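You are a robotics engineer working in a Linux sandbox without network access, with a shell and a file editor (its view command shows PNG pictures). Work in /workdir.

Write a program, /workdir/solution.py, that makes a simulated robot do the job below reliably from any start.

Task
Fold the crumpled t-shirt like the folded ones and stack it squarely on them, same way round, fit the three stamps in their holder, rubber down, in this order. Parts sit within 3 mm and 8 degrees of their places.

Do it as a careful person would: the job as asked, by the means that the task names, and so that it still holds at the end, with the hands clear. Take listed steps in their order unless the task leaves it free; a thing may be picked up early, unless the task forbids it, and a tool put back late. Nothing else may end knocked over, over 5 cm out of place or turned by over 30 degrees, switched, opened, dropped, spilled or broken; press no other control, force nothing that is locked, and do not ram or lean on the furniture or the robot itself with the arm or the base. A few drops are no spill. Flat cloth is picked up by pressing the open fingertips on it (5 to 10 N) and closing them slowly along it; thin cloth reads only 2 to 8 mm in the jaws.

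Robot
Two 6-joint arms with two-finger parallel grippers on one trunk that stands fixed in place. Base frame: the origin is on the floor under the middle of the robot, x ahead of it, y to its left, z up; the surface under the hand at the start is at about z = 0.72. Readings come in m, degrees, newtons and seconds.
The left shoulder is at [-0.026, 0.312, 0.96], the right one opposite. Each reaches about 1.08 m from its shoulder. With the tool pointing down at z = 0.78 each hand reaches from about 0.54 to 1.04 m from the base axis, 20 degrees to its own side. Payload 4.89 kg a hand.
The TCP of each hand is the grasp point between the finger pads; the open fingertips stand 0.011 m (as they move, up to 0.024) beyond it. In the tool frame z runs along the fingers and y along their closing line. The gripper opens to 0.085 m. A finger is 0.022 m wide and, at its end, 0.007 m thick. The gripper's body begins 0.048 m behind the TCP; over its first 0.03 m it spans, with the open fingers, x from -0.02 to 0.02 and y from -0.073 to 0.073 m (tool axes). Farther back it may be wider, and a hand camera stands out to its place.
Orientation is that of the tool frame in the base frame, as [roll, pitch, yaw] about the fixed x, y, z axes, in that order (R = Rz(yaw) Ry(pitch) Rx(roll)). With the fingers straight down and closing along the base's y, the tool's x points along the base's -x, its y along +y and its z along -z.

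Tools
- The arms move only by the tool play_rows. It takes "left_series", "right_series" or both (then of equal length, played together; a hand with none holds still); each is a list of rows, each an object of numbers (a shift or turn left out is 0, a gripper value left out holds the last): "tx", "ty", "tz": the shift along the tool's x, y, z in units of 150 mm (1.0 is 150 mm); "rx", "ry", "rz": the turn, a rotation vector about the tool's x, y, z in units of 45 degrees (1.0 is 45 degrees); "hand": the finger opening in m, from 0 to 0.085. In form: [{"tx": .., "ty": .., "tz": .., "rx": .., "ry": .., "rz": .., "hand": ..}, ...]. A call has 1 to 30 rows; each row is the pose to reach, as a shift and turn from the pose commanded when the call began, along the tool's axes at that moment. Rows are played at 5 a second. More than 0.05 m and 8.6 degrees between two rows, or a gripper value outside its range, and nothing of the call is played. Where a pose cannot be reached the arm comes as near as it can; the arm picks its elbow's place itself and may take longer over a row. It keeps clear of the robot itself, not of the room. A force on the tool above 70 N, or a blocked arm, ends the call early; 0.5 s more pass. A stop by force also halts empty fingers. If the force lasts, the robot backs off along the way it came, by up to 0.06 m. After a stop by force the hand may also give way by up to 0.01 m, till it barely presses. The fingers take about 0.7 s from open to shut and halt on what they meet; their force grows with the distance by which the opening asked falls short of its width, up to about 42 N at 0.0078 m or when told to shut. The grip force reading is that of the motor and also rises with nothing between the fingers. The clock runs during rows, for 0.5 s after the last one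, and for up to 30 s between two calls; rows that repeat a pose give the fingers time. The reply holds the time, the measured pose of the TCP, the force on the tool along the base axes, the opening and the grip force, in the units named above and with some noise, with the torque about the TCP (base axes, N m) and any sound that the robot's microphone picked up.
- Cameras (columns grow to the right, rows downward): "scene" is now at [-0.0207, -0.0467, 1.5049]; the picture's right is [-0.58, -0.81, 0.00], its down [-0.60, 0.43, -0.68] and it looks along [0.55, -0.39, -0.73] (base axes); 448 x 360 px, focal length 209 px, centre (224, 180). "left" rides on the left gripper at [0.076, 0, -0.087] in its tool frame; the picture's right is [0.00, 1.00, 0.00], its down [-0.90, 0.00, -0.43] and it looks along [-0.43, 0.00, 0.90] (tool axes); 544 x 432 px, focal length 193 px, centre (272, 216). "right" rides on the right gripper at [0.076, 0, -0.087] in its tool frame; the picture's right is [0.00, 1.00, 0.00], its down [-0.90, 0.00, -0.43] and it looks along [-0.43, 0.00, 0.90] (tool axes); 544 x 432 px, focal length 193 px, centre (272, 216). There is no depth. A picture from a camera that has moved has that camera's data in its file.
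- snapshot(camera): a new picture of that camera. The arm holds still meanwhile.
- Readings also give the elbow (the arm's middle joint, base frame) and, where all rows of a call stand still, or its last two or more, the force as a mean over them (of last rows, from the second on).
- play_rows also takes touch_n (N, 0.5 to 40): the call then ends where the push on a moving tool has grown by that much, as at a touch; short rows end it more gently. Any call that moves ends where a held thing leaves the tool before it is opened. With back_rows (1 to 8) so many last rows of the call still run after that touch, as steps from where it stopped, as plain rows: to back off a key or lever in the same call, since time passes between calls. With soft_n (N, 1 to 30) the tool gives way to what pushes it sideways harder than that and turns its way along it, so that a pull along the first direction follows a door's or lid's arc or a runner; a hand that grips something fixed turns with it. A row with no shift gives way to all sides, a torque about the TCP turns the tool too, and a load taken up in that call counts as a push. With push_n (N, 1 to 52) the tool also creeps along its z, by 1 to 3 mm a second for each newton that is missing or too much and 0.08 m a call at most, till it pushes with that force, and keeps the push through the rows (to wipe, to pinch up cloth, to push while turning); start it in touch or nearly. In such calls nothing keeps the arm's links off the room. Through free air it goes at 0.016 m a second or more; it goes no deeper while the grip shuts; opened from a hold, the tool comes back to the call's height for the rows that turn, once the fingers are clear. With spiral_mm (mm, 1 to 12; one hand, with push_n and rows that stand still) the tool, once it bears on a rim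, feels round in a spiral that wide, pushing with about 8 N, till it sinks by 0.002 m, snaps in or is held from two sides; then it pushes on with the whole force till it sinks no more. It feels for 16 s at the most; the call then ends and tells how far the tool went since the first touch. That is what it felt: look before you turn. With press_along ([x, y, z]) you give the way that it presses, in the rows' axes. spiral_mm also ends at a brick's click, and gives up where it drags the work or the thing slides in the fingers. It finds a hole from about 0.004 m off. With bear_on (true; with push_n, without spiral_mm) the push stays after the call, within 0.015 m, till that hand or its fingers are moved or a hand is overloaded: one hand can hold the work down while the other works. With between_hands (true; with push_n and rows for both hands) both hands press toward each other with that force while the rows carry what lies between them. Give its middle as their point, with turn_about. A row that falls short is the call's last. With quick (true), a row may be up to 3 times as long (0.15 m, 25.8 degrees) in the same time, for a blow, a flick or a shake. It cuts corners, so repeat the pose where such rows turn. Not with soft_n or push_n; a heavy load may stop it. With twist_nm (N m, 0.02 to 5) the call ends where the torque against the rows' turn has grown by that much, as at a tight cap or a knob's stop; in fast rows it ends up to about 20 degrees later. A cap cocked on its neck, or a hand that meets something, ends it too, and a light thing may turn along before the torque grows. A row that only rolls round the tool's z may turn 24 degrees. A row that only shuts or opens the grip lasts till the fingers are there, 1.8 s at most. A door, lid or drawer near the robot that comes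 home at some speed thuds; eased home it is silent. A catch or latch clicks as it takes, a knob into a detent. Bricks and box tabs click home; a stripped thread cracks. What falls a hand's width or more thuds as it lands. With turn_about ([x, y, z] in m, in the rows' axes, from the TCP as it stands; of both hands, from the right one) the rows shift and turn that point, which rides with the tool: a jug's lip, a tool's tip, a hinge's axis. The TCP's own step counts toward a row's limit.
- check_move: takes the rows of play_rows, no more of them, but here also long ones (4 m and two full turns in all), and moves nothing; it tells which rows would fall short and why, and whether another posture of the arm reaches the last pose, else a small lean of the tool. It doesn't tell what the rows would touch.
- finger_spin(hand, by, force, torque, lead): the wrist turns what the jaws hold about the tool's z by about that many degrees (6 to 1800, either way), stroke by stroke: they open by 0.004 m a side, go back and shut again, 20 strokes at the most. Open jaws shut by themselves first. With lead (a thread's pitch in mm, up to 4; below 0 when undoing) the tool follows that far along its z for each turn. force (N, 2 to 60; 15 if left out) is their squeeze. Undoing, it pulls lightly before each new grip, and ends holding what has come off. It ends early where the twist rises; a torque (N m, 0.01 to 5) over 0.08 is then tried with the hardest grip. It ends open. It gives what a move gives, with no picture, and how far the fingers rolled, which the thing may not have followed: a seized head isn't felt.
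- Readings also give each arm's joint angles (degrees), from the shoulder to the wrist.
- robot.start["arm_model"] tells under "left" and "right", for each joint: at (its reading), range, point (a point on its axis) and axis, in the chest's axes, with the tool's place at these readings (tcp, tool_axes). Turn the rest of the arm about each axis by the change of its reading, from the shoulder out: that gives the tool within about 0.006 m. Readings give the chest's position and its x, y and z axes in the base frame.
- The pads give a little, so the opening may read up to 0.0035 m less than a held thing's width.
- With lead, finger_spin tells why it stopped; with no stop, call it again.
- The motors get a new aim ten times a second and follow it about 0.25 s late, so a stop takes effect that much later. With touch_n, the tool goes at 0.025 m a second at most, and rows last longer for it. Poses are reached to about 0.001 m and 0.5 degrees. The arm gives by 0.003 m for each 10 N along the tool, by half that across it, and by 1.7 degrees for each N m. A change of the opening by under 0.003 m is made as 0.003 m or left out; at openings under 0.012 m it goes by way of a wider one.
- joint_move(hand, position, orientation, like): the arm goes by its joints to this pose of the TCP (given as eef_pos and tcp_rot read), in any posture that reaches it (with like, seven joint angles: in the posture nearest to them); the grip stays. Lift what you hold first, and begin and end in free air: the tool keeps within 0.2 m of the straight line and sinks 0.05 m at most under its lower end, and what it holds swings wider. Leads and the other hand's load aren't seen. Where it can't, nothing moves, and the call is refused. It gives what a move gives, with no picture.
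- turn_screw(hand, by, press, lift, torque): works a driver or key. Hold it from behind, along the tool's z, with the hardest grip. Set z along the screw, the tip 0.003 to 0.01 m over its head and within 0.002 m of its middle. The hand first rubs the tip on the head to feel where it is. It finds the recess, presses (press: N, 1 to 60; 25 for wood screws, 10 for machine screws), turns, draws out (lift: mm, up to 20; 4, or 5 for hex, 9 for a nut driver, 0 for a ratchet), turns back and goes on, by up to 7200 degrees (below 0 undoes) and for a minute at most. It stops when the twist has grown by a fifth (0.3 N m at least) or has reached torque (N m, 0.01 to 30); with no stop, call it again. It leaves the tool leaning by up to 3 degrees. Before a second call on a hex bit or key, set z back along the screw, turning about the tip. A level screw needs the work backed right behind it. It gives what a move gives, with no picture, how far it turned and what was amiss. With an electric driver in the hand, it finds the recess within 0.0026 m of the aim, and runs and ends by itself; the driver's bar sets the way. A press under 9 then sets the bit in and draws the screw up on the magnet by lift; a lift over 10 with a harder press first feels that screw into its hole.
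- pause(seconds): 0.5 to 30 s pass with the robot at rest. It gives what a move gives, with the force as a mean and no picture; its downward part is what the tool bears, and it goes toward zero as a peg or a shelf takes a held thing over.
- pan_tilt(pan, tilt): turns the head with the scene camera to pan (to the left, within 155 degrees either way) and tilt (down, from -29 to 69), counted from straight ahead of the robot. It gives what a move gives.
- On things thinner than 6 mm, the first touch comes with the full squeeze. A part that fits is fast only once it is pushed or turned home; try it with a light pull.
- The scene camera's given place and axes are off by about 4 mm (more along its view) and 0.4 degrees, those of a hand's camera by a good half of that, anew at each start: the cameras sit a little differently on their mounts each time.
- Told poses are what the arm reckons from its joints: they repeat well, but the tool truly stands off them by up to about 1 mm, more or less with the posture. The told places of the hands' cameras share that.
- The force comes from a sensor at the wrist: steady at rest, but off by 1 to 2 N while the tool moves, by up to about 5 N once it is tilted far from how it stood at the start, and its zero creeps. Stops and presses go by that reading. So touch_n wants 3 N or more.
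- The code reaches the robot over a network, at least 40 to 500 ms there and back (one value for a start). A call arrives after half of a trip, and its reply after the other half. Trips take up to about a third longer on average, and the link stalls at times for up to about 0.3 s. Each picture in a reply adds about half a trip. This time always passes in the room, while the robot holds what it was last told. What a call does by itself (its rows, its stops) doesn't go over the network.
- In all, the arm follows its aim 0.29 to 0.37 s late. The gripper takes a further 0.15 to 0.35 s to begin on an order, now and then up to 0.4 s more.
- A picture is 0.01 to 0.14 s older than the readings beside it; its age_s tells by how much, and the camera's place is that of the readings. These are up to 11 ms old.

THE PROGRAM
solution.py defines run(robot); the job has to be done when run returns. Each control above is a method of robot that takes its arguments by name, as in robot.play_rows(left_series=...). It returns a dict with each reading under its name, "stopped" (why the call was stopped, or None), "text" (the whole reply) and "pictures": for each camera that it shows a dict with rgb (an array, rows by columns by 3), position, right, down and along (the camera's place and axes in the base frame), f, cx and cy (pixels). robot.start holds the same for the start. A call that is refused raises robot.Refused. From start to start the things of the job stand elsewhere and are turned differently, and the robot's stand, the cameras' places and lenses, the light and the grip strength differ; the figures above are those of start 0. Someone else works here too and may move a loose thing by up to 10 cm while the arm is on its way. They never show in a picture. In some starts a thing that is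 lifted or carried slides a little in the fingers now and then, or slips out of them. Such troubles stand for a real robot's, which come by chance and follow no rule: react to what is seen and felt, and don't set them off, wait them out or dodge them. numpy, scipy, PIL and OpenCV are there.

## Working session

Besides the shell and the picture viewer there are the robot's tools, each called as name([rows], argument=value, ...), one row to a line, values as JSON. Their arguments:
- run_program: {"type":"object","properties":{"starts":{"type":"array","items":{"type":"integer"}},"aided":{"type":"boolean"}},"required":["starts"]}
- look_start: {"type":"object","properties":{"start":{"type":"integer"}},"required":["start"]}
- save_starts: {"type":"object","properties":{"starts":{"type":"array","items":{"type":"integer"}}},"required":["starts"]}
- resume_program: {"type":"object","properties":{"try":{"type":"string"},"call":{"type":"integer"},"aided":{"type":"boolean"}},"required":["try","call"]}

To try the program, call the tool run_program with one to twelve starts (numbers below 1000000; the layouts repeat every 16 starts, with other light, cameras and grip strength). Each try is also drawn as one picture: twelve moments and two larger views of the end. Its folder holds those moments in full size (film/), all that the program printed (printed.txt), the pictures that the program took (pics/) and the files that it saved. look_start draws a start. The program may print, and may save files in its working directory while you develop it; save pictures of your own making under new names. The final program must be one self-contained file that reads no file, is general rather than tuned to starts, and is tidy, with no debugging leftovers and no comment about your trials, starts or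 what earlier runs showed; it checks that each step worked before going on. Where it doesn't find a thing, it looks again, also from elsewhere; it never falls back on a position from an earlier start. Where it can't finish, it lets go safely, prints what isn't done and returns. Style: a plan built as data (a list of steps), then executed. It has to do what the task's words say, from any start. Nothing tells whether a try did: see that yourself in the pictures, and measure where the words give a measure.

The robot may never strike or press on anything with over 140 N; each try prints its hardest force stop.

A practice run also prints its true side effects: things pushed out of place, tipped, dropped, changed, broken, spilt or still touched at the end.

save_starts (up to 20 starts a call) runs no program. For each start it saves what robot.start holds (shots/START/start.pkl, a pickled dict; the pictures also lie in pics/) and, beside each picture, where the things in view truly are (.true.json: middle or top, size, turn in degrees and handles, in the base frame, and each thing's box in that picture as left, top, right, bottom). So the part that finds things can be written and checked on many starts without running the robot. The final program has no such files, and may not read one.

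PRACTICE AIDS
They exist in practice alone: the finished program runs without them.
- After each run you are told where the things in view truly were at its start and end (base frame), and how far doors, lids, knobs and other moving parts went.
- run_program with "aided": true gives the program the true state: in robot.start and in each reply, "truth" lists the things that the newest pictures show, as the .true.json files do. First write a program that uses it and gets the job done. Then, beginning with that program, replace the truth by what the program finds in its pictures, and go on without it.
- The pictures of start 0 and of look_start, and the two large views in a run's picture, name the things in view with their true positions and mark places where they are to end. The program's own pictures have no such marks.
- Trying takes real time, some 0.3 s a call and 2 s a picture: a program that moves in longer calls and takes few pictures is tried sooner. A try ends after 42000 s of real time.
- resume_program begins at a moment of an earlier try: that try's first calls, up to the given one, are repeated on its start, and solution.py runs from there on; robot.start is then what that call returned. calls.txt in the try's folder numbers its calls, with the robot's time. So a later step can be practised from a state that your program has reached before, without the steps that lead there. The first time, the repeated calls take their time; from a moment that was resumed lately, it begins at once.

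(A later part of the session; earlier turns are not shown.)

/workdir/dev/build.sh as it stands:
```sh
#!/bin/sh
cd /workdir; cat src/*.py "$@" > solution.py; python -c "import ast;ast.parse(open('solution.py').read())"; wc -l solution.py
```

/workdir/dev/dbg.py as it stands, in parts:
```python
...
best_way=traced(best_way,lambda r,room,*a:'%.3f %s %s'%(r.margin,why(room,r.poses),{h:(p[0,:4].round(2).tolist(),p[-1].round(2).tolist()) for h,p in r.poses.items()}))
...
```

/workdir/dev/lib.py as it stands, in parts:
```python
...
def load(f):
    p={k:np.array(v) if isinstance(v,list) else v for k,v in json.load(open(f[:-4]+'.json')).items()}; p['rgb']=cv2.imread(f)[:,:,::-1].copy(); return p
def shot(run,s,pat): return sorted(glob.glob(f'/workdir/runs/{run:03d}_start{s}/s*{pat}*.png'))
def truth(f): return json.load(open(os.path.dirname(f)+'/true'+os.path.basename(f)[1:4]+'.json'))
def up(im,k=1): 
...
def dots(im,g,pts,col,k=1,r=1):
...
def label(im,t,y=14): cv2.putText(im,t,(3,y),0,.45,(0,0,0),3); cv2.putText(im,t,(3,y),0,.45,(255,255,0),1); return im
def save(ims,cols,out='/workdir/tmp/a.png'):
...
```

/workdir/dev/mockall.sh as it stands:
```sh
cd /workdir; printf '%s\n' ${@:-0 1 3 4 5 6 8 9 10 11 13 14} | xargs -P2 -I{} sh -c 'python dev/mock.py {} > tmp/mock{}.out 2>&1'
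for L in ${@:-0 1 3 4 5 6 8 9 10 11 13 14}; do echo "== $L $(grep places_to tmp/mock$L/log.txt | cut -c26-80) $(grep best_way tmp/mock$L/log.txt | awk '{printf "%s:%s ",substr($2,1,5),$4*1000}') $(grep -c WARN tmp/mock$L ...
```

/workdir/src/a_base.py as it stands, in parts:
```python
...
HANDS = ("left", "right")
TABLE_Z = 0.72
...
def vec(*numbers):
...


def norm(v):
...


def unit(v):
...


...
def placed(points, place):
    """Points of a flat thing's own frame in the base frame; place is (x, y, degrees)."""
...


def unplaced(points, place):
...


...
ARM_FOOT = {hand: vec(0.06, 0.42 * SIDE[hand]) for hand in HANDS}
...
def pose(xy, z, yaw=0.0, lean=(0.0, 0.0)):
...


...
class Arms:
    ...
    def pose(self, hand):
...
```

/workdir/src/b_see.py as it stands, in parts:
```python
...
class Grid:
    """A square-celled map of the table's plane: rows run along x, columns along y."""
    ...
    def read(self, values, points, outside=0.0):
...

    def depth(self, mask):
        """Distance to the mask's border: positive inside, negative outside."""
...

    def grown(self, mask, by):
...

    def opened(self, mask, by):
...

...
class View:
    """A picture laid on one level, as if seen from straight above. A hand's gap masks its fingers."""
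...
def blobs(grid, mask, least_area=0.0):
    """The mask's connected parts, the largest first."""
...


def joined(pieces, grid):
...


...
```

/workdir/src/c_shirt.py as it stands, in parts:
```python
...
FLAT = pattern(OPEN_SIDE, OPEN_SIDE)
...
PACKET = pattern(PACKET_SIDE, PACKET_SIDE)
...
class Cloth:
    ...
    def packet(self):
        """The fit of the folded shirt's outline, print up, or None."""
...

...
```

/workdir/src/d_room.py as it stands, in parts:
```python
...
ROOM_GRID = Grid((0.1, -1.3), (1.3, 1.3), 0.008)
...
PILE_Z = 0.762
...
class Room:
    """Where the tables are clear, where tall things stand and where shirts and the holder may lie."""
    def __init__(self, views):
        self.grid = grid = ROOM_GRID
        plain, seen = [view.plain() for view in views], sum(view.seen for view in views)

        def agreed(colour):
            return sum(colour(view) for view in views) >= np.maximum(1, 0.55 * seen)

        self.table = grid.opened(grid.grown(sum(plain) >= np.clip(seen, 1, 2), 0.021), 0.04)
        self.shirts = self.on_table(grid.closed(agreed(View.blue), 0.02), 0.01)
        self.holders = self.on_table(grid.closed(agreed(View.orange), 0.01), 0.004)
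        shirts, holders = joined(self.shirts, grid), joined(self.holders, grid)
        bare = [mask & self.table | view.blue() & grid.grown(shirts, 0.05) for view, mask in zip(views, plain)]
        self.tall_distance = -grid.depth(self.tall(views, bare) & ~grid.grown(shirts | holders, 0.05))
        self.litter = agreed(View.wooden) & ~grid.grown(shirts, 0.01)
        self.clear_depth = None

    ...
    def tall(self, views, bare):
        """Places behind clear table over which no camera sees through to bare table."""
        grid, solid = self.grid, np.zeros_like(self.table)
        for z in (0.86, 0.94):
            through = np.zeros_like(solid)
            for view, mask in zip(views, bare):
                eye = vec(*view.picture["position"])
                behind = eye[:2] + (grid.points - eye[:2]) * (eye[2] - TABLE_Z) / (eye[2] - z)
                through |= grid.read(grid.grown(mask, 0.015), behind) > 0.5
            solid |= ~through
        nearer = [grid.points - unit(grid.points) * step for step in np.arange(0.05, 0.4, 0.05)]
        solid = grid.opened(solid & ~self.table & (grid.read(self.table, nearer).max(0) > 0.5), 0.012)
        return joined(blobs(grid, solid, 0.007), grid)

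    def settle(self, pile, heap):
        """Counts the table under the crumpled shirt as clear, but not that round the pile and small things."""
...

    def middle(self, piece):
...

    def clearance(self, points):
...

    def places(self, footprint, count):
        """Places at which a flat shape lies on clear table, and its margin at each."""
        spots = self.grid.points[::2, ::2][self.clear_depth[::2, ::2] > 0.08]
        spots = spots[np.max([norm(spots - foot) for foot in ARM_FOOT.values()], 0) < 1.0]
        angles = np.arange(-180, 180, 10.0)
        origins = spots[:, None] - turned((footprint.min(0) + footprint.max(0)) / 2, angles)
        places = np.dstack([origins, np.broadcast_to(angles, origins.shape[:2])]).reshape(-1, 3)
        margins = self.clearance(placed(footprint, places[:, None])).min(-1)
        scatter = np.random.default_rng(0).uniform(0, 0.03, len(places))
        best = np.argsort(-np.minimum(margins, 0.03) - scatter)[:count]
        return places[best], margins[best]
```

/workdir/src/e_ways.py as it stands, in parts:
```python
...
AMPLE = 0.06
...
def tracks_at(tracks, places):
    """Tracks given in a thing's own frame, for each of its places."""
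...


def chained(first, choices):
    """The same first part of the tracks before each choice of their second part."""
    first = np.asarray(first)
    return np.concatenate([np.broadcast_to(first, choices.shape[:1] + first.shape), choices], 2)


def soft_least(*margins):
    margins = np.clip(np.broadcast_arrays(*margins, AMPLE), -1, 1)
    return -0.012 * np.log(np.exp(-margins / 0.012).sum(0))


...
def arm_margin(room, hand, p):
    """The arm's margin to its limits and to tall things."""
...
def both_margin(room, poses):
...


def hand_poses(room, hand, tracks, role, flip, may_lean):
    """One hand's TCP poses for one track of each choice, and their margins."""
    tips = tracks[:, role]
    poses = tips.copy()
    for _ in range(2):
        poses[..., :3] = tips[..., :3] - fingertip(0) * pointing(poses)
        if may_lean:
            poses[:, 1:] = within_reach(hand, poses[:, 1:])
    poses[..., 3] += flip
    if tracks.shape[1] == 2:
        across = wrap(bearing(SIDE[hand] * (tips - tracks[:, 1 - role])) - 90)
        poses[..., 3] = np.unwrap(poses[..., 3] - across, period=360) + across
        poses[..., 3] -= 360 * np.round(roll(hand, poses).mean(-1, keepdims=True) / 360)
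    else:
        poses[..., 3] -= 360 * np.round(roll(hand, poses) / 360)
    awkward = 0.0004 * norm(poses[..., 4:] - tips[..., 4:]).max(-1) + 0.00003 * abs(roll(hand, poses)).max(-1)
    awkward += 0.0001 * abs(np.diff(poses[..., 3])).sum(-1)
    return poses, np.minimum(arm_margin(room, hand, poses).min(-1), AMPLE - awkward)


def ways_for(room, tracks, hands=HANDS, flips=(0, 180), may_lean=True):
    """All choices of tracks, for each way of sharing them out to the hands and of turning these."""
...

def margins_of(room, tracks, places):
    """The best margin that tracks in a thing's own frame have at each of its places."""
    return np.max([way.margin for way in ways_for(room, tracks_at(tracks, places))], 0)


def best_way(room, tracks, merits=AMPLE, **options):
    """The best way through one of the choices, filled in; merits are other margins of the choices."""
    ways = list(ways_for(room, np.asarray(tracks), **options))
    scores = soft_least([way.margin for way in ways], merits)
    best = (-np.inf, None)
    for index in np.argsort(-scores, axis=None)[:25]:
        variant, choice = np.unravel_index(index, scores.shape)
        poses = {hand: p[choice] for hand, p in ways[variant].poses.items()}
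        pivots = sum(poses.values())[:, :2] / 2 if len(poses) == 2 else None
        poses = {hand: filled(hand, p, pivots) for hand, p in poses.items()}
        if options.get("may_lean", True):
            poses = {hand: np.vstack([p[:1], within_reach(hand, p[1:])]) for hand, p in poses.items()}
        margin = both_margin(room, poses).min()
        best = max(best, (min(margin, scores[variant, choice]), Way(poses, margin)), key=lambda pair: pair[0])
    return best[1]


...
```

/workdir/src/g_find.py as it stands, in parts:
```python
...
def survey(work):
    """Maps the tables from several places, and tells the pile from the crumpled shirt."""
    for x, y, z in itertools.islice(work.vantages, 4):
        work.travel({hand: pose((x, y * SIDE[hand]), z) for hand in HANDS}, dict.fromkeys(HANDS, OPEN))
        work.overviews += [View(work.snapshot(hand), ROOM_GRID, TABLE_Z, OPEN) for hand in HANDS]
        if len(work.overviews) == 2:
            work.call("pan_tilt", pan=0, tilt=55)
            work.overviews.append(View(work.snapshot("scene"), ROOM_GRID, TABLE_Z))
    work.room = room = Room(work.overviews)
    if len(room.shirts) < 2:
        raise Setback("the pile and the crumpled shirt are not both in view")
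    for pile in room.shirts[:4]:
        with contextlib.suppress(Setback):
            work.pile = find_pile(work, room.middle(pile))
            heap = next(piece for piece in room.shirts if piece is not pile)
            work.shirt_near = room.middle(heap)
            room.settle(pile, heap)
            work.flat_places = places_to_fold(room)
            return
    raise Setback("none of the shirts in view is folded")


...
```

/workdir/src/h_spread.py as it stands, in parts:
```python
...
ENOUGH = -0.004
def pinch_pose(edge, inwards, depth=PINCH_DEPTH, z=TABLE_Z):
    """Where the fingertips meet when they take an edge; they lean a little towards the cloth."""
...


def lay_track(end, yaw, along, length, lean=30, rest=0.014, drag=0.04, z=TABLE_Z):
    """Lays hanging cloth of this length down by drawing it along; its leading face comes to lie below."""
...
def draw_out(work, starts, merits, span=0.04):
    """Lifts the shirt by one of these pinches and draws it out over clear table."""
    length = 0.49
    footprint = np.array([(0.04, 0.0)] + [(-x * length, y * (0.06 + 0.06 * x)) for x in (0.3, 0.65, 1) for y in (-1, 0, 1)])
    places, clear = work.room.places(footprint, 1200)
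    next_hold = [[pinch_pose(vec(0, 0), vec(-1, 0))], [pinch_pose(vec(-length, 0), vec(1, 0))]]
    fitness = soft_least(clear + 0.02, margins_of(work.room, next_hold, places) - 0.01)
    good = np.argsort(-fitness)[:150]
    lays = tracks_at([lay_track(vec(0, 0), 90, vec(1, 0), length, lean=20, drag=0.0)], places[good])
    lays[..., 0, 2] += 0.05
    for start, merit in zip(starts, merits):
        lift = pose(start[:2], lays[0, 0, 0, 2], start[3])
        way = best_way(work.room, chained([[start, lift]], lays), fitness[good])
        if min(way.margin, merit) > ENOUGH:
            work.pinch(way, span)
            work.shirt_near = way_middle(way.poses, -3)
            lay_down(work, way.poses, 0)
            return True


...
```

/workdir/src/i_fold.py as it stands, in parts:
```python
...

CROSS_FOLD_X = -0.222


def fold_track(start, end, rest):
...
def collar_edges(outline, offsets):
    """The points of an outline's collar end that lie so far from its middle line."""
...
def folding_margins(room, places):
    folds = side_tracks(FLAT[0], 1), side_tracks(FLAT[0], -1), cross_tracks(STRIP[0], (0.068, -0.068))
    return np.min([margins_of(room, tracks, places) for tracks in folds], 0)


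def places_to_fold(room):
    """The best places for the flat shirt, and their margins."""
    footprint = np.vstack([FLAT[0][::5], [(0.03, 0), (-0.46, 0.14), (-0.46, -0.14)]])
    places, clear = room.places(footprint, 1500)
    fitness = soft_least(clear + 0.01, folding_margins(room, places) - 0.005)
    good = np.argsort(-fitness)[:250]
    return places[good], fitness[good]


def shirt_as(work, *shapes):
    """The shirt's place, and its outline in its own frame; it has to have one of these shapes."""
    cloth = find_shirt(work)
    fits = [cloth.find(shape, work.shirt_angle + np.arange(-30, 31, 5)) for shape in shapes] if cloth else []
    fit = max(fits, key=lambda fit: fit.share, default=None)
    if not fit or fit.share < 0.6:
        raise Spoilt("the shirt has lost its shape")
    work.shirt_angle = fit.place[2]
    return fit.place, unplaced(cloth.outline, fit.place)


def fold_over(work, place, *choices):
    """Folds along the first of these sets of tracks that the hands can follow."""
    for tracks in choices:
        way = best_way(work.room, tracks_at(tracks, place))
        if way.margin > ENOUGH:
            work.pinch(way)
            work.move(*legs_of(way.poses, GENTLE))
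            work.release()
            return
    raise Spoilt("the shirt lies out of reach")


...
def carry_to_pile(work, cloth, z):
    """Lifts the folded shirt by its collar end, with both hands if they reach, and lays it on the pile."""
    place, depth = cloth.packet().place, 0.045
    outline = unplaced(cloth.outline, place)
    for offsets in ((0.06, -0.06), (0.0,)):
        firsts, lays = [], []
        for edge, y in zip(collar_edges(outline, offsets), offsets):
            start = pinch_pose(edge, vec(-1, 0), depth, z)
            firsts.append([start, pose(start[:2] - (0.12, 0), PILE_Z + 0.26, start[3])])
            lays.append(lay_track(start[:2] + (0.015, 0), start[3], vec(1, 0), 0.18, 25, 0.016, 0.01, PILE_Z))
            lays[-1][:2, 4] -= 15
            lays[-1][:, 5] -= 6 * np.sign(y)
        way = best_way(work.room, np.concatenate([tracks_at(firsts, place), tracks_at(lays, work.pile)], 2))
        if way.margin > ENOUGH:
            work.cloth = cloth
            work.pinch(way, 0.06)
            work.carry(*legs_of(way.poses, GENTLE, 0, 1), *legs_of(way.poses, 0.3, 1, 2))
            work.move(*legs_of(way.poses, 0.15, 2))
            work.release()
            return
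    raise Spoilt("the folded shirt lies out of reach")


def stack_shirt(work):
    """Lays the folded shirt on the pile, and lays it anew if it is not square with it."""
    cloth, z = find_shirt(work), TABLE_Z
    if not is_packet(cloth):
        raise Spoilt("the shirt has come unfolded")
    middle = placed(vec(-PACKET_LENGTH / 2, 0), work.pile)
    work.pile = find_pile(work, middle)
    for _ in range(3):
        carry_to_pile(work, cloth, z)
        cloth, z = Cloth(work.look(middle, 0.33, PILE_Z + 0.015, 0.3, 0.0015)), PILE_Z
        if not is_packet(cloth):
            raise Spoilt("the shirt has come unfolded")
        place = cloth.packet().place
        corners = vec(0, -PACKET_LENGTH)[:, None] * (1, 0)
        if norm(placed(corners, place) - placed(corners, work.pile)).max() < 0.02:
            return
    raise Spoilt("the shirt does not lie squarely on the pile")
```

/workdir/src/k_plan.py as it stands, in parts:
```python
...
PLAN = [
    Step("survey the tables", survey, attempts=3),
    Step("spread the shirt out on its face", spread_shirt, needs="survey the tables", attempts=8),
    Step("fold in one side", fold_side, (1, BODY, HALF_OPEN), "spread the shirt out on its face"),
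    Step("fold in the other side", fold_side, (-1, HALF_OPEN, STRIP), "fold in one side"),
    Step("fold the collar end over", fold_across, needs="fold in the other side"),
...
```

```bash
cd /workdir && python - <<'E'
import re
p='src/i_fold.py'; s=open(p).read()
old=s[s.index('def places_to_fold(room):'):s.index('def shirt_as(')]
new='''def carry_tracks(outline, offsets, z, places, pile):
    """Tracks that lift the folded shirt by its collar end and lay it on the pile, for each of its places."""
    firsts, lays = [], []
    for edge, y in zip(collar_edges(outline, offsets), offsets):
        start = pinch_pose(edge, vec(-1, 0), 0.045, z)
        firsts.append([start, pose(start[:2] - (0.12, 0), PILE_Z + 0.26, start[3])])
        lays.append(lay_track(start[:2] + (0.015, 0), start[3], vec(1, 0), 0.18, 25, 0.016, 0.01, PILE_Z))
        lays[-1][:2, 4] -= 15
        lays[-1][:, 5] -= 6 * np.sign(y)
    return chained(tracks_at(firsts, places), tracks_at(lays, pile))


def places_to_fold(room, pile):
    """The best places for the flat shirt, and their margins."""
    footprint = np.vstack([FLAT[0][::5], [(0.03, 0), (-0.46, 0.14), (-0.46, -0.14)]])
    places, clear = room.places(footprint, 2500)
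    folded = np.column_stack([placed(vec(2 * CROSS_FOLD_X, 0), places), places[:, 2] + 180])
    two, one = (margins_of(room, carry_tracks(PACKET[0], offsets, TABLE_Z, folded, pile)) for offsets in CARRY_HOLDS)
    fitness = soft_least(clear + 0.01, folding_margins(room, places) - 0.005, np.maximum(two + 0.01, np.minimum(one, 0.01)))
    good = np.argsort(-fitness)[:250]
    return places[good], fitness[good]


'''
s=s.replace(old,new)
s=s.replace("return np.min([margins_of(room, tracks, places) for tracks in folds], 0)","return np.min([margins_of(room, tracks_at(tracks, places)) for tracks in folds], 0)")
s=s.replace("CROSS_FOLD_X = -0.222\n","CROSS_FOLD_X = -0.222\nCARRY_HOLDS = ((0.06, -0.06), (0.0,))\n")
old=s[s.index('    place, depth = cloth.packet().place'):s.index('        if way.margin > ENOUGH:\n            work.cloth = cloth')]
new='''    place = cloth.packet().place
    for offsets in CARRY_HOLDS:
        way = best_way(work.room, carry_tracks(unplaced(cloth.outline, place), offsets, z, place, work.pile))
'''
s=s.replace(old,new)
open(p,'w').write(s)
p='src/e_ways.py'; s=open(p).read()
old=s[s.index('def chained('):s.index('def soft_least')]
new='''def chained(*parts):
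    """Tracks put together from their parts; a part with one choice goes with all choices of the others."""
    parts = [np.array(part, ndmin=4) for part in parts]
    count = max(len(part) for part in parts)
    return np.concatenate([np.broadcast_to(part, (count, *part.shape[1:])) for part in parts], 2)


'''
s=s.replace(old,new)
s=s.replace('''def margins_of(room, tracks, places):
    """The best margin that tracks in a thing's own frame have at each of its places."""
    return np.max([way.margin for way in ways_for(room, tracks_at(tracks, places))], 0)''','''def margins_of(room, tracks):
    """The best margin that each choice of tracks has."""
    return np.max([way.margin for way in ways_for(room, tracks)], 0)''')
s=s.replace('''    return poses, np.minimum(arm_margin(room, hand, poses).min(-1), AMPLE - awkward)''','''    before = poses[:, :1] - pose(0.025 * unit(poses[:, :1, 4:]), 0.0)
    return poses, np.minimum(arm_margin(room, hand, np.hstack([before, poses])).min(-1), AMPLE - awkward)''')
s=s.replace('''        margin = both_margin(room, poses).min()
        best = max(best, (min(margin, scores''','''        margin = both_margin(room, poses).min()
        best = max(best, (min(margin, scores''')
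open(p,'w').write(s)
p='src/h_spread.py'; s=open(p).read()
s=s.replace("margins_of(work.room, next_hold, places)","margins_of(work.room, tracks_at(next_hold, places))")
open(p,'w').write(s)
p='src/g_find.py'; s=open(p).read()
s=s.replace("places_to_fold(room)","places_to_fold(room, work.pile)")
open(p,'w').write(s)
E
sh dev/build.sh dev/dbg.py && sh dev/mockall.sh
```

```text
1593 solution.py
== 0  [   0.382    0.147 -140.   ] [ 0.004  0.003 -0.044] cp draw_:35 by_en:35 by_ed:28 fold_:93 fold_:84 fold_:31 carry:-80 carry:157 way_t:105 way_t:111 way_t:102  0W t= t 265.0
== 1  [ 0.623  0.256 50.   ] [ 0.005  0.003 -0.016] cpu 4.0 draw_:83 by_en:52 by_ed:34 fold_:67 fold_:91 fold_:29 carry:-6 carry:59 way_t:135 way_t:113 way_t:97  0W t= t 255.0
== 3  [   0.366    0.147 -140.   ] [ 0.004  0.003 -0.043] cp draw_:33 by_en:49 by_ed:27 fold_:93 fold_:87 fold_:27 carry:-70 carry:155 way_t:118 way_t:91 way_t:97  0W t= t 261.6
== 4  [   0.361    0.136 -130.   ] [ 0.003  0.001 -0.205] cp draw_:5 by_en:27 by_ed:36 fold_:95 fold_:90 fold_:27 carry:-97 carry:180 way_t:128 way_t:104 way_t:62  0W t= t 264.4
== 5  [   0.393    0.104 -130.   ] [ 0.004  0.003 -0.039] cp draw_:28 by_en:51 by_ed:27 fold_:88 fold_:87 fold_:27 carry:-70 carry:155 way_t:78 way_t:89 way_t:89  0W t= t 263.6
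== 6  [  0.813  -0.097 -30.   ] [-0.01  -0.021 -0.048] cpu 5 draw_:30 by_en:35 by_ed:28 fold_:80 fold_:32 fold_:-13 fold_:114 carry:-90 carry:50 way_t:58 way_t:103 way_t:95  0W t= t 248.0
== 8  [ 0.687  0.208 50.   ] [ 0.004  0.001 -0.017] cpu 4.5 draw_:63 by_en:50 by_ed:26 fold_:105 fold_:54 fold_:29 carry:-87 carry:142 way_t:125 way_t:115 way_t:101  0W t= t 249.0
== 9  [   0.254    0.067 -140.   ] [-0.005 -0.013 -0.038] cp draw_:80 by_en:39 by_ed:10 fold_:45 fold_:69 fold_:21 carry:-41 carry:43 way_t:90 way_t:120 way_t:104  0W t= t 256.6
== 10  [   0.233    0.066 -150.   ] [-0.016 -0.022 -0.042] cp draw_:45 by_en:54 by_ed:-2 fold_:22 fold_:39 fold_:4 carry:-23 carry:-38 draw_:86 by_en:54 by_ed:-2 fold_:22 fold_:5 carry:-23 carry:-38 draw_:86 by_en:54 by_ed:-2 fold_:22 fold_:5 carry:-23 carry:-38 draw_:86 by_en:54 by_ed:-2 fold_:22 fold_:5 carry:-23 carry:-38  0W t= t 493.2
PRINT stack the shirt on the pile: the folded shirt lies out of reach
PRINT measure the holder: the holder is not in view
PRINT Not done: stack the shirt on the pile; measure the holder; fit the square stamp; fit the round stamp; fit the oblong stamp
== 11  [   0.297   -0.03  -150.   ] [ 0.006  0.002 -0.015] cp draw_:107 by_en:62 by_ed:21 fold_:76 fold_:91 fold_:26 carry:12 way_t:123 way_t:112 way_t:103  0W t= t 253.0
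== 13  [   0.254    0.019 -140.   ] [-0.008 -0.016 -0.038] cp draw_:52 by_en:58 by_ed:29 fold_:14 fold_:52 fold_:-2 carry:-52 carry:22 way_t:95 way_t:115 way_t:95  0W t= t 256.0
== 14  [   0.265    0.082 -150.   ] [ 0.004 -0.001 -0.018] cp draw_:71 by_en:27 by_ed:32 fold_:47 fold_:85 fold_:27 carry:1 way_t:117 way_t:113 way_t:96  0W t= t 259.8
```

```bash
cd /workdir && cat > dev/rooms.py <<'E'
exec(open('/workdir/dev/lib.py').read())
HEAPS={0:(.462,-.886),1:(.362,-.058),2:(.385,-.039),3:(.429,-.774),4:(.363,-.822),5:(.376,-.895),6:(.852,-.318),7:(.39,-.868),8:(.392,-.117),9:(.364,-.062),10:(.344,-.027),11:(.424,-.176),12:(.462,-.009),13:(.355,-.019),14:(.41,-.075),15:(.326,-.047)}
def room_of(L,run=9,pat='sv'):
    V=[View(load(f),ROOM_GRID,TABLE_Z,None if 'scene' in f else .085) for f in shot(run,L,pat)]
    R=Room(V); T={}
    for f in glob.glob(f'/workdir/runs/{run:03d}_start{L}/true*.json'): T.update(json.load(open(f)))
    t=T.get('folded blue t-shirt') if L%16!=6 else dict(centre=[.35,.2],yaw=-45); PC=vec(*t['centre'][:2],t['yaw']+90); PILE=vec(*placed(vec(.107,0),PC),PC[2])
    pile=min(R.shirts,key=lambda p:norm(R.middle(p)-PC[:2])); heap=next(p for p in R.shirts if p is not pile); R.settle(pile,heap)
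    return R,V,PILE
def room_pic(R,V):
    w=sum(v.seen for v in V); im=sum(v.rgb*v.seen[...,None] for v in V)/np.maximum(w,1)[...,None]
    im[R.tall_distance<0]=im[R.tall_distance<0]*.5+(120,0,0); im[(R.clear_depth>0)&(R.clear_depth<.012)]=(0,255,0)
    return up(im,2)
E
cat > tmp/t.py <<'E'
exec(open('/workdir/dev/rooms.py').read())
ims=[]
for L in (0,6,10,13):
    R,V,P=room_of(L); im=room_pic(R,V); pl,fit=places_to_fold(R,P)
    dots(im,R.grid,placed(FLAT[0],pl[0]),(0,0,255),2); dots(im,R.grid,[ARM_FOOT[h] for h in HANDS],(255,0,255),2,4); ims.append(label(im,str(L)))
save(ims,2)
E
python tmp/t.py && echo ok; grep -E "best_way|WARN" tmp/mock10/log.txt | head -9 | cut -c1-260;  grep -E "carry" tmp/mock{0,6,13}/log.txt | grep best_way | cut -c1-300
```

```text
ok
  # draw_out best_way 0.045 lfar@2.0:45,ltall@5.0:114 {'left': ([0.34, 0.06, 0.75, -9.17], [0.44, 0.29, 0.76, -10.0, -3.47, -19.7])} cpu 0.1
  # by_ends best_way 0.054 ltall@5.0:54,rroll@1.0:59 {'left': ([0.44, 0.28, 0.75, -7.44], [0.69, 0.12, 0.76, -60.0, -0.0, 0.0]), 'right': ([0.3, -0.13, 0.75, 142.67], [0.34, -0.08, 0.76, 120.0, 0.0, 0.0])} cpu 0.3
  # by_edge best_way -0.002 ltall@5.0:-2,rtall@5.0:-1 {'left': ([0.48, 0.33, 0.75, -149.2], [0.52, 0.38, 0.75, -60.0, -25.98, -15.0]), 'right': ([0.26, 0.21, 0.75, 30.8], [0.64, 0.16, 0.76, 120.0, -15.31, -4.46])} cpu 0.2
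  # fold_over best_way 0.022 rtall@0.0:22,ltall@4.0:74 {'right': ([0.45, -0.04, 0.75, 30.18], [0.33, 0.15, 0.76, 30.18, 15.08, -25.93]), 'left': ([0.66, 0.17, 0.75, 30.18], [0.62, 0.24, 0.76, 30.18, 15.08, -25.93])} cpu 0.0
  # fold_over best_way 0.039 rtall@4.0:39,ltall@0.0:59 {'right': ([0.25, 0.31, 0.75, 29.91], [0.36, 0.11, 0.76, 29.91, -14.96, 26.01]), 'left': ([0.54, 0.38, 0.75, 29.91], [0.57, 0.31, 0.76, 29.91, -14.96, 26.01])} cpu 0.0
  # fold_over best_way 0.004 rtall@4.0:4,ltall@4.0:25 {'right': ([0.32, 0.03, 0.75, 120.01], [0.62, 0.2, 0.77, 120.01, -15.59, 5.05]), 'left': ([0.25, 0.15, 0.75, -59.99], [0.56, 0.33, 0.77, -59.99, -22.98, -20.2])} cpu 0.0
  # carry_to_pile best_way -0.023 apart@1.0:-23,ltall@5.0:-11 {'left': ([0.54, 0.31, 0.75, 119.41], [0.36, 0.72, 0.8, 90.74, -24.92, -6.32]), 'right': ([0.6, 0.21, 0.75, 119.41], [0.35, 0.57, 0.79, 90.74, -8.15, 63.24])} cpu 0.0
  # carry_to_pile best_way -0.038 rfar@5.0:-38,rroll@2.0:-2 {'right': ([0.57, 0.26, 0.75, -60.59], [0.35, 0.63, 0.79, -89.26, -7.53, 62.29])} cpu 0.0
  # draw_out best_way 0.086 lfar@1.0:86,ltall@5.0:92 {'left': ([0.49, 0.14, 0.75, -16.41], [0.33, -0.19, 0.76, -10.0, 3.47, 19.7])} cpu 0.1
tmp/mock0/log.txt:  # carry_to_pile best_way -0.080 rfar@0.0:-80,apart@0.0:-24 {'left': ([0.62, 0.42, 0.75, -50.09], [0.45, -0.09, 0.8, -89.1, -24.9, -6.39]), 'right': ([0.7, 0.33, 0.75, -50.09], [0.45, -0.21, 0.8, -89.1, -25.09, 5.6])} cpu 0.0
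tmp/mock0/log.txt:  # carry_to_pile best_way 0.157 lfar@5.0:157,lroll@0.0:201 {'left': ([0.66, 0.38, 0.75, -50.09], [0.45, -0.15, 0.8, -89.1, -25.0, -0.39])} cpu 0.0
tmp/mock6/log.txt:  # carry_to_pile best_way -0.090 lfar@0.0:-90,apart@0.5:-30 {'left': ([0.84, -0.2, 0.75, 29.52], [0.36, 0.3, 0.8, 134.45, -13.65, -21.79]), 'right': ([0.74, -0.26, 0.75, 29.52], [0.45, 0.21, 0.8, 134.45, -22.05, -13.22])} cpu 0.0
tmp/mock6/log.txt:  # carry_to_pile best_way 0.050 rfar@5.0:50,rroll@5.0:154 {'right': ([0.79, -0.23, 0.75, 29.52], [0.41, 0.25, 0.8, 134.45, -17.85, -17.51])} cpu 0.0
tmp/mock13/log.txt:  # carry_to_pile best_way -0.052 rfar@0.0:-52,apart@0.0:-22 {'left': ([0.45, 0.45, 0.75, 155.7], [0.4, 0.77, 0.8, 91.0, -24.89, -6.44]), 'right': ([0.56, 0.4, 0.75, 155.7], [0.39, 0.62, 0.79, 91.0, -6.92, 62.74])} cpu 0.0
tmp/mock13/log.txt:  # carry_to_pile best_way 0.022 lroll@1.0:22,ltall@0.0:175 {'left': ([0.51, 0.44, 0.75, 155.7], [0.42, 0.71, 0.8, 91.0, -25.0, -0.44])} cpu 0.0
```

View /workdir/tmp/a.png

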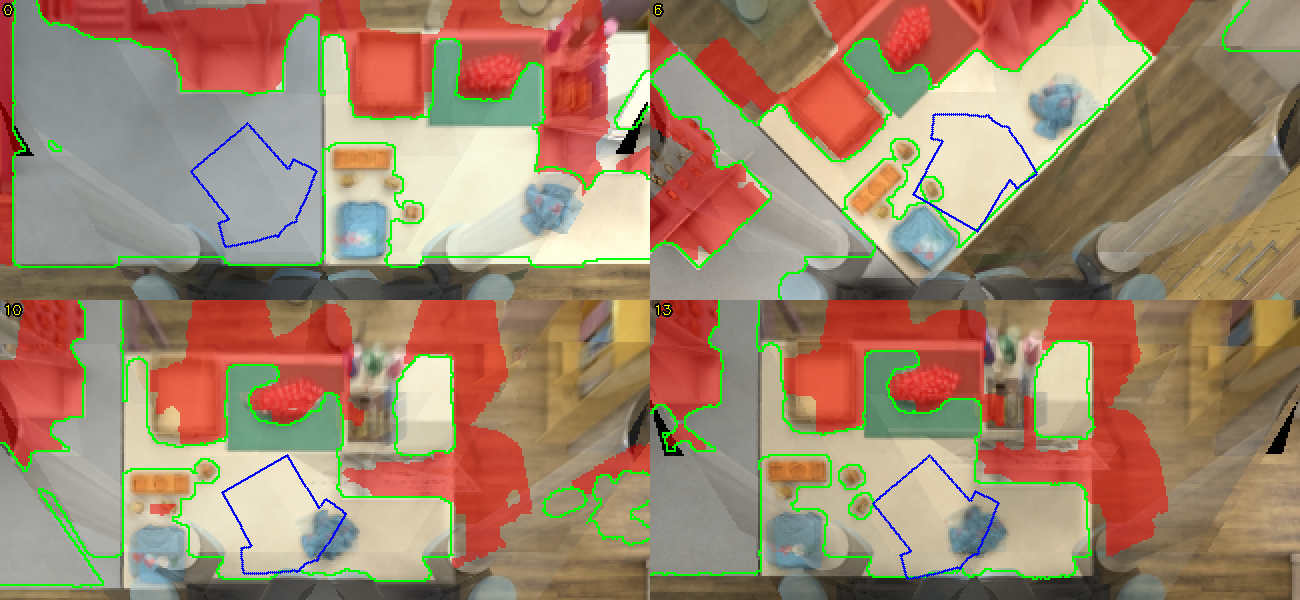

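```bash
cd /workdir && python - <<'E'
p='src/d_room.py'; s=open(p).read()
s=s.replace('''        self.tall_distance = -grid.depth(self.tall(views, bare) & ~grid.grown(shirts | holders, 0.05))
''','''        tall = self.tall(views, bare) & ~grid.grown(shirts | holders, 0.05)
        self.tall_distance = -grid.depth(joined(blobs(grid, tall, 0.007), grid))
''')
s=s.replace('''        solid = grid.opened(solid & ~self.table & (grid.read(self.table, nearer).max(0) > 0.5), 0.012)
        return joined(blobs(grid, solid, 0.007), grid)
''','''        return grid.opened(solid & ~self.table & (grid.read(self.table, nearer).max(0) > 0.5), 0.012)
''')
s=s.replace('''        margins = self.clearance(placed(footprint, places[:, None])).min(-1)
''','''        spokes = np.vstack([footprint, (footprint[::2] + footprint.mean(0)) / 2])
        margins = self.clearance(placed(spokes, places[:, None])).min(-1)
''')
open(p,'w').write(s)
E
ls runs | grep 007; ls runs/007_start2 | grep png | tr '\n' ' '
```

```text
007_start1
007_start12
007_start13
007_start14
007_start2
007_start9
film.png s003_left_heap.png s007_left_pinch.png s010_right_wedge.png s014_right_pinch.png s017_scene_taut.png s021_right_open0.png s025_left_pinch.png s026_right_pinch.png s028_scene_hang.png s030_left_laid.png s033_right_open1.png s037_left_pinch.png s038_right_pinch.png s040_left_laid.png s043_right_side1.png s047_left_pinch.png s048_right_pinch.png s050_left_laid.png s053_right_side-1.png s057_left_pinch.png s058_right_pinch.png s060_left_laid.png s063_right_half.png s067_left_pinch.png s069_scene_carry.png s070_left_carry.png s073_left_laid.png s076_left_pile.png 
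```

```bash
cd /workdir && cat > tmp/t.py <<'E'
exec(open('/workdir/dev/lib.py').read())
ims=[]
for L in (1,2,9,12,13,14):
    fs=shot(7,L,'pile')
    if not fs: continue
    f=fs[-1]; T=truth(f) if os.path.exists(os.path.dirname(f)+'/true'+os.path.basename(f)[1:4]+'.json') else None
    p=load(f); d=p['position']+p['along']*(p['position'][2]-.77)/-p['along'][2]
    g=Grid(d[:2]-.2,d[:2]+.2,.001); ims.append(label(up(View(p,g,.775).rgb),str(L)))
    ims.append(cv2.resize(cv2.imread(shot(7,L,'scene_carry')[0])[:,:,::-1],(400,400)))
save(ims,4)
E
python tmp/t.py && echo ok; tail -12 runs/007_start2/log.txt | cut -c1-250; cat runs/007_start2/printed.txt | tail
```

```text
ok
65 go left=4 real 35 t 135.9  l [0.3767, -0.0233, 0.7445] F[-0.2, 0.0, 0.5] g0.0605/0.1
66 go left=8 push_n=6 real 111 t 139.5  l [0.3943, 0.0011, 0.7467] F[0.5, 1.1, 7.3] g0.0044/25.4
67 snap left pinch [[0.414, -0.01, 0.749], [0.371, -0.007, 0.735], [0.454, 0.037, 0.75], [0.486, 0.067, 0.728]] [0.395, 0.0, 0.74] 0.25 0.772
68 go left=10 real 55 t 143.0  l [0.4599, 0.1038, 1.0431] F[0.4, -0.2, -0.5] g0.0044/25.3
69 snap scene carry [[0.481, 0.093, 1.044], [0.443, 0.102, 1.041], [0.504, 0.093, 0.941], [0.475, 0.079, 0.896]] [0.46, 0.103, 1.037] 0.09 1.052
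70 snap left carry [[0.481, 0.092, 1.044], [0.442, 0.102, 1.04], [0.505, 0.094, 0.942], [0.477, 0.079, 0.896]] [0.46, 0.102, 1.037] 0.09 1.052
71 go left=11 quick=True real 63 t 147.2  l [0.26, 0.6596, 1.0139] F[0.4, -0.4, -0.3] g0.004/25.7
72 go left=11 real 76 t 150.6  l [0.451, 0.6725, 0.8008] F[-0.9, 0.3, 0.6] g0.004/25.8
73 snap left laid [[0.448, 0.699, 0.801], [0.465, 0.645, 0.776], [0.365, 0.716, 0.794], [0.329, 0.692, 0.772]] [0.449, 0.673, 0.795] 0.22 0.812
74 go left=5 real 61 t 153.6  l [0.464, 0.6735, 0.8889] F[0.0, 0.2, -0.1] g0.03/0.0
75 go left=8 right=8 quick=True real 9 t 156.2  l [0.4125, 0.67, 1.0195] F[0.2, 0.2, 0.2] g0.0852/0.0 r [0.3598, -0.6602, 1.15] F[0.1, -0.2, 0.2] g0.0852/0.1
76 snap left pile [[0.452, 0.703, 0.793], [0.465, 0.647, 0.776], [0.36, 0.716, 0.795], [0.328, 0.691, 0.771]] [0.462, 0.671, 0.79] 0.23 0.809
```

View /workdir/tmp/a.png

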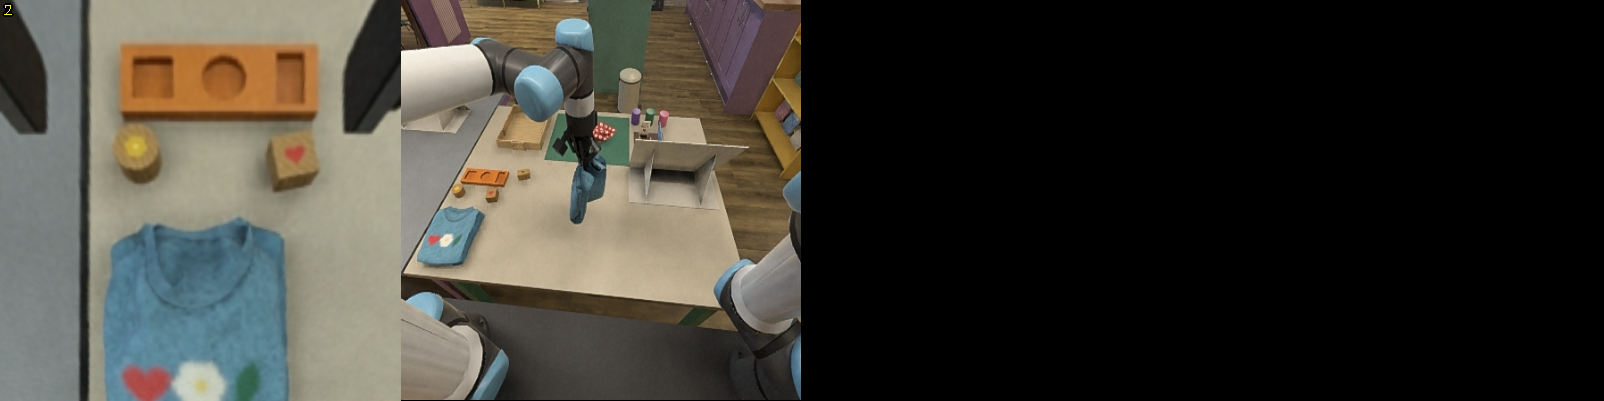

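```bash
cd /workdir && for s in 1 2 9 12 13 14; do echo $s $(ls runs/007_start$s | grep png | tail -3); done; ls runs/007_start2/film* ; cat > tmp/t.py <<'E'
exec(open('/workdir/dev/lib.py').read())
ims=[]
for f,c,z in ((shot(7,2,'pile')[-1],vec(.37,.67),.78),(shot(7,2,'left_laid')[-1],vec(.37,.67),.78),(shot(7,2,'half')[-1],None,.73)):
    p=load(f)
    if c is None: c=p['own'][:,:2].mean(0)
    g=Grid(c-.2,c+.2,.001); ims.append(label(up(View(p,g,z).rgb),f[-20:]))
ims.append(cv2.imread(shot(7,2,'left_carry')[0])[:,:,::-1])
save(ims,4)
E
python tmp/t.py && echo ok
```

```text
1 s026_right_pinch.png s028_scene_hang.png s030_left_laid.png
2 s070_left_carry.png s073_left_laid.png s076_left_pile.png
9 s052_scene_hang.png s054_left_laid.png s057_right_open3.png
12 s040_scene_hang.png s042_left_laid.png s045_right_open2.png
13 s028_scene_hang.png s030_left_laid.png s033_right_open1.png
14 s003_left_heap.png s007_left_pinch.png s010_right_wedge.png
runs/007_start2/film.png

runs/007_start2/film:
00_0s.png
01_12s.png
02_36s.png
03_44s.png
04_57s.png
05_69s.png
06_88s.png
07_101s.png
08_114s.png
09_127s.png
10_143s.png
11_157s.png
ok
```

View /workdir/tmp/a.png

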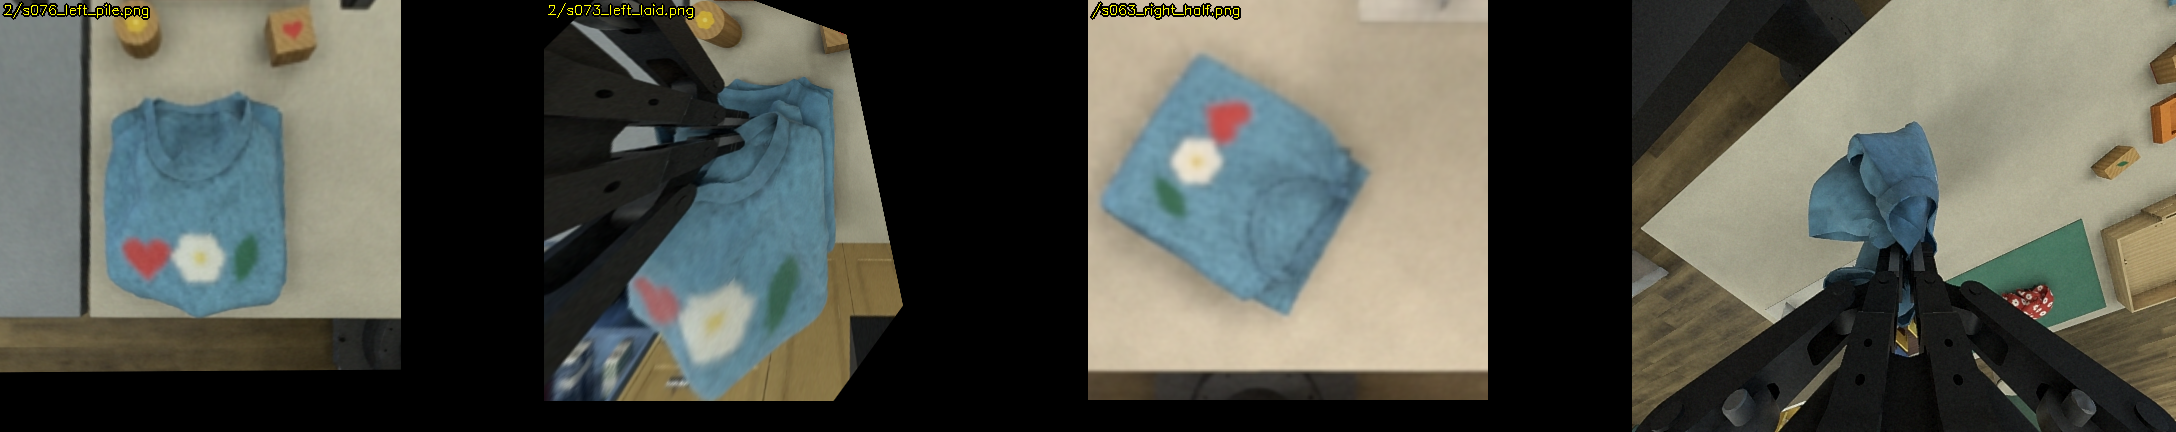

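```bash
cd /workdir && cat > dev/e7.py <<'E'

def setup(spy):
    PLAN[1:6]=[]
E
sh dev/build.sh dev/dbg.py dev/e7.py
```

```text
1597 solution.py
```

run_program(starts=[0,1,4,6,10,13], aided=true)

```text
start 0: the program ran to its end; ended at 166 s after 75 calls; force stops 0; side effects: none; picture: runs/011_start0/film.png
truly, at the start (base frame, m): blue t-shirt middle [0.462, -0.886, 0.755], its own corners (two of the hem, then the upper outer ends) [[0.417, -0.899, 0.723], [0.459, -0.899, 0.721], [0.518, -0.95, 0.721], [0.425, -0.788, 0.721]], the middle of its top edge [0.512, -0.863, 0.726], 20% lying open; square stamp middle [0.444, -0.35, 0.736], turned 171.0 degrees; round stamp middle [0.57, -0.093, 0.736], turned -84.0 degrees; oblong stamp middle [0.559, -0.271, 0.736], turned -21.0 degrees; folded blue t-shirt middle [0.376, -0.15, 0.751], turned -89.0 degrees; folded blue t-shirt middle [0.387, -0.157, 0.73], turned -91.0 degrees
truly, at the end (base frame, m): blue t-shirt middle [0.462, -0.886, 0.755], its own corners (two of the hem, then the upper outer ends) [[0.417, -0.899, 0.723], [0.459, -0.899, 0.721], [0.518, -0.95, 0.721], [0.425, -0.788, 0.721]], the middle of its top edge [0.512, -0.863, 0.726], 20% lying open; square stamp middle [0.655, -0.076, 0.742], turned -178.0 degrees; round stamp middle [0.655, -0.155, 0.742], turned -83.0 degrees; oblong stamp middle [0.655, -0.228, 0.742], turned -90.0 degrees
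All steps are done.

start 1: the program ran to its end; ended at 124 s after 74 calls; force stops 0; side effects: none; picture: runs/011_start1/film.png
truly, at the start (base frame, m): blue t-shirt middle [0.362, -0.058, 0.755], its own corners (two of the hem, then the upper outer ends) [[0.321, -0.079, 0.723], [0.362, -0.072, 0.721], [0.43, -0.11, 0.721], [0.308, 0.031, 0.721]], the middle of its top edge [0.407, -0.027, 0.727], 21% lying open; square stamp middle [0.479, 0.431, 0.736], turned 176.0 degrees; round stamp middle [0.515, 0.659, 0.736], turned -97.0 degrees; oblong stamp middle [0.515, 0.524, 0.736], turned 156.0 degrees; folded blue t-shirt middle [0.333, 0.603, 0.751], turned -89.0 degrees; folded blue t-shirt middle [0.344, 0.596, 0.73], turned -91.0 degrees; gift crate leaflet middle [0.641, -0.33, 0.853], turned 90.0 degrees; short divider middle [0.83, -0.175, 0.751], turned 180.0 degrees
truly, at the end (base frame, m): blue t-shirt middle [0.362, -0.058, 0.755], its own corners (two of the hem, then the upper outer ends) [[0.321, -0.079, 0.723], [0.362, -0.072, 0.721], [0.43, -0.11, 0.721], [0.308, 0.031, 0.721]], the middle of its top edge [0.407, -0.027, 0.727], 21% lying open; square stamp middle [0.605, 0.675, 0.742], turned 180.0 degrees; round stamp middle [0.605, 0.595, 0.742], turned -97.0 degrees; oblong stamp middle [0.605, 0.52, 0.742], turned 90.0 degrees
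All steps are done.

start 4: the program ran to its end; ended at 144 s after 74 calls; force stops 0; side effects: none; picture: runs/011_start4/film.png
truly, at the start (base frame, m): blue t-shirt middle [0.363, -0.822, 0.755], its own corners (two of the hem, then the upper outer ends) [[0.317, -0.821, 0.723], [0.356, -0.833, 0.721], [0.398, -0.9, 0.721], [0.357, -0.718, 0.721]], the middle of its top edge [0.417, -0.815, 0.726], 21% lying open; square stamp middle [0.486, -0.327, 0.736], turned 167.0 degrees; round stamp middle [0.578, -0.001, 0.736], turned 61.0 degrees; oblong stamp middle [0.574, -0.116, 0.736], turned 7.0 degrees; folded blue t-shirt middle [0.385, -0.129, 0.751], turned -84.0 degrees; folded blue t-shirt middle [0.399, -0.132, 0.73], turned -87.0 degrees
truly, at the end (base frame, m): blue t-shirt middle [0.363, -0.822, 0.755], its own corners (two of the hem, then the upper outer ends) [[0.317, -0.821, 0.723], [0.356, -0.833, 0.721], [0.398, -0.9, 0.721], [0.357, -0.718, 0.721]], the middle of its top edge [0.417, -0.815, 0.726], 21% lying open; square stamp middle [0.656, -0.025, 0.742], turned 180.0 degrees; round stamp middle [0.655, -0.105, 0.742], turned 60.0 degrees; oblong stamp middle [0.655, -0.18, 0.742], turned 90.0 degrees
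All steps are done.

start 6: the program ran to its end; ended at 131 s after 77 calls; force stops 0; side effects: none; picture: runs/011_start6/film.png
truly, at the start (base frame, m): blue t-shirt middle [0.852, -0.318, 0.755], its own corners (two of the hem, then the upper outer ends) [[0.816, -0.346, 0.723], [0.854, -0.331, 0.721], [0.928, -0.357, 0.721], [0.783, -0.24, 0.721]], the middle of its top edge [0.891, -0.279, 0.726], 21% lying open; square stamp middle [0.684, 0.273, 0.736], turned -48.0 degrees; round stamp middle [0.445, 0.363, 0.736], turned -51.0 degrees; oblong stamp middle [0.535, 0.168, 0.736], turned -61.0 degrees
truly, at the end (base frame, m): blue t-shirt middle [0.852, -0.318, 0.755], its own corners (two of the hem, then the upper outer ends) [[0.816, -0.346, 0.723], [0.854, -0.331, 0.721], [0.928, -0.357, 0.721], [0.783, -0.24, 0.721]], the middle of its top edge [0.891, -0.279, 0.726], 21% lying open; square stamp middle [0.481, 0.445, 0.742], turned -45.0 degrees; round stamp middle [0.537, 0.389, 0.742], turned -52.0 degrees; oblong stamp middle [0.59, 0.337, 0.742], turned -45.0 degrees
All steps are done.

start 10: the program ran to its end; ended at 139 s after 75 calls; force stops 0; side effects: none; picture: runs/011_start10/film.png
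truly, at the start (base frame, m): blue t-shirt middle [0.344, -0.027, 0.755], its own corners (two of the hem, then the upper outer ends) [[0.298, -0.021, 0.723], [0.336, -0.037, 0.721], [0.371, -0.108, 0.721], [0.35, 0.078, 0.721]], the middle of its top edge [0.399, -0.026, 0.726], 21% lying open; square stamp middle [0.608, 0.462, 0.736], turned 132.0 degrees; round stamp middle [0.467, 0.739, 0.736], turned -77.0 degrees; oblong stamp middle [0.465, 0.614, 0.736], turned -21.0 degrees; short divider middle [0.78, -0.125, 0.751], turned 180.0 degrees; gift crate leaflet middle [0.591, -0.28, 0.853], turned 90.0 degrees; short divider middle [0.78, -0.185, 0.751], turned 180.0 degrees; folded blue t-shirt middle [0.283, 0.653, 0.751], turned -89.0 degrees; red towel middle [0.874, 0.144, 0.745], its own corners [[0.903, 0.137, 0.724], [0.836, 0.209, 0.724], [0.862, 0.068, 0.759], [0.931, 0.014, 0.724]], 23% lying open; folded blue t-shirt middle [0.294, 0.646, 0.73], turned -91.0 degrees; greeting board middle [0.89, -0.155, 0.768], turned 90.0 degrees
truly, at the end (base frame, m): blue t-shirt middle [0.344, -0.027, 0.755], its own corners (two of the hem, then the upper outer ends) [[0.298, -0.021, 0.723], [0.336, -0.037, 0.721], [0.371, -0.108, 0.721], [0.35, 0.078, 0.721]], the middle of its top edge [0.399, -0.026, 0.726], 21% lying open; square stamp middle [0.556, 0.725, 0.742], turned 90.0 degrees; round stamp middle [0.555, 0.645, 0.742], turned -78.0 degrees; oblong stamp middle [0.555, 0.57, 0.742], turned -90.0 degrees
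All steps are done.

start 13: the program ran to its end; ended at 176 s after 84 calls; force stops 0; side effects: none; picture: runs/011_start13/film.png
truly, at the start (base frame, m): blue t-shirt middle [0.355, -0.019, 0.755], its own corners (two of the hem, then the upper outer ends) [[0.311, -0.006, 0.723], [0.346, -0.028, 0.721], [0.369, -0.103, 0.721], [0.377, 0.083, 0.721]], the middle of its top edge [0.41, -0.026, 0.727], 21% lying open; square stamp middle [0.584, 0.48, 0.736], turned -152.0 degrees; round stamp middle [0.522, 0.744, 0.736], turned -80.0 degrees; oblong stamp middle [0.47, 0.445, 0.736], turned -130.0 degrees; folded blue t-shirt middle [0.333, 0.703, 0.751], turned -89.0 degrees; gift crate leaflet middle [0.641, -0.23, 0.853], turned 90.0 degrees; short divider middle [0.83, -0.075, 0.751], turned 180.0 degrees; short divider middle [0.83, -0.135, 0.751], turned 180.0 degrees
truly, at the end (base frame, m): blue t-shirt middle [0.355, -0.019, 0.755], its own corners (two of the hem, then the upper outer ends) [[0.311, -0.006, 0.723], [0.346, -0.028, 0.721], [0.369, -0.103, 0.721], [0.377, 0.083, 0.721]], the middle of its top edge [0.41, -0.026, 0.727], 21% lying open; square stamp middle [0.605, 0.775, 0.742], turned 180.0 degrees; round stamp middle [0.605, 0.695, 0.742], turned -80.0 degrees; oblong stamp middle [0.605, 0.622, 0.742], turned -90.0 degrees
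fit the square stamp: the square stamp is not where it was seen
All steps are done.
```

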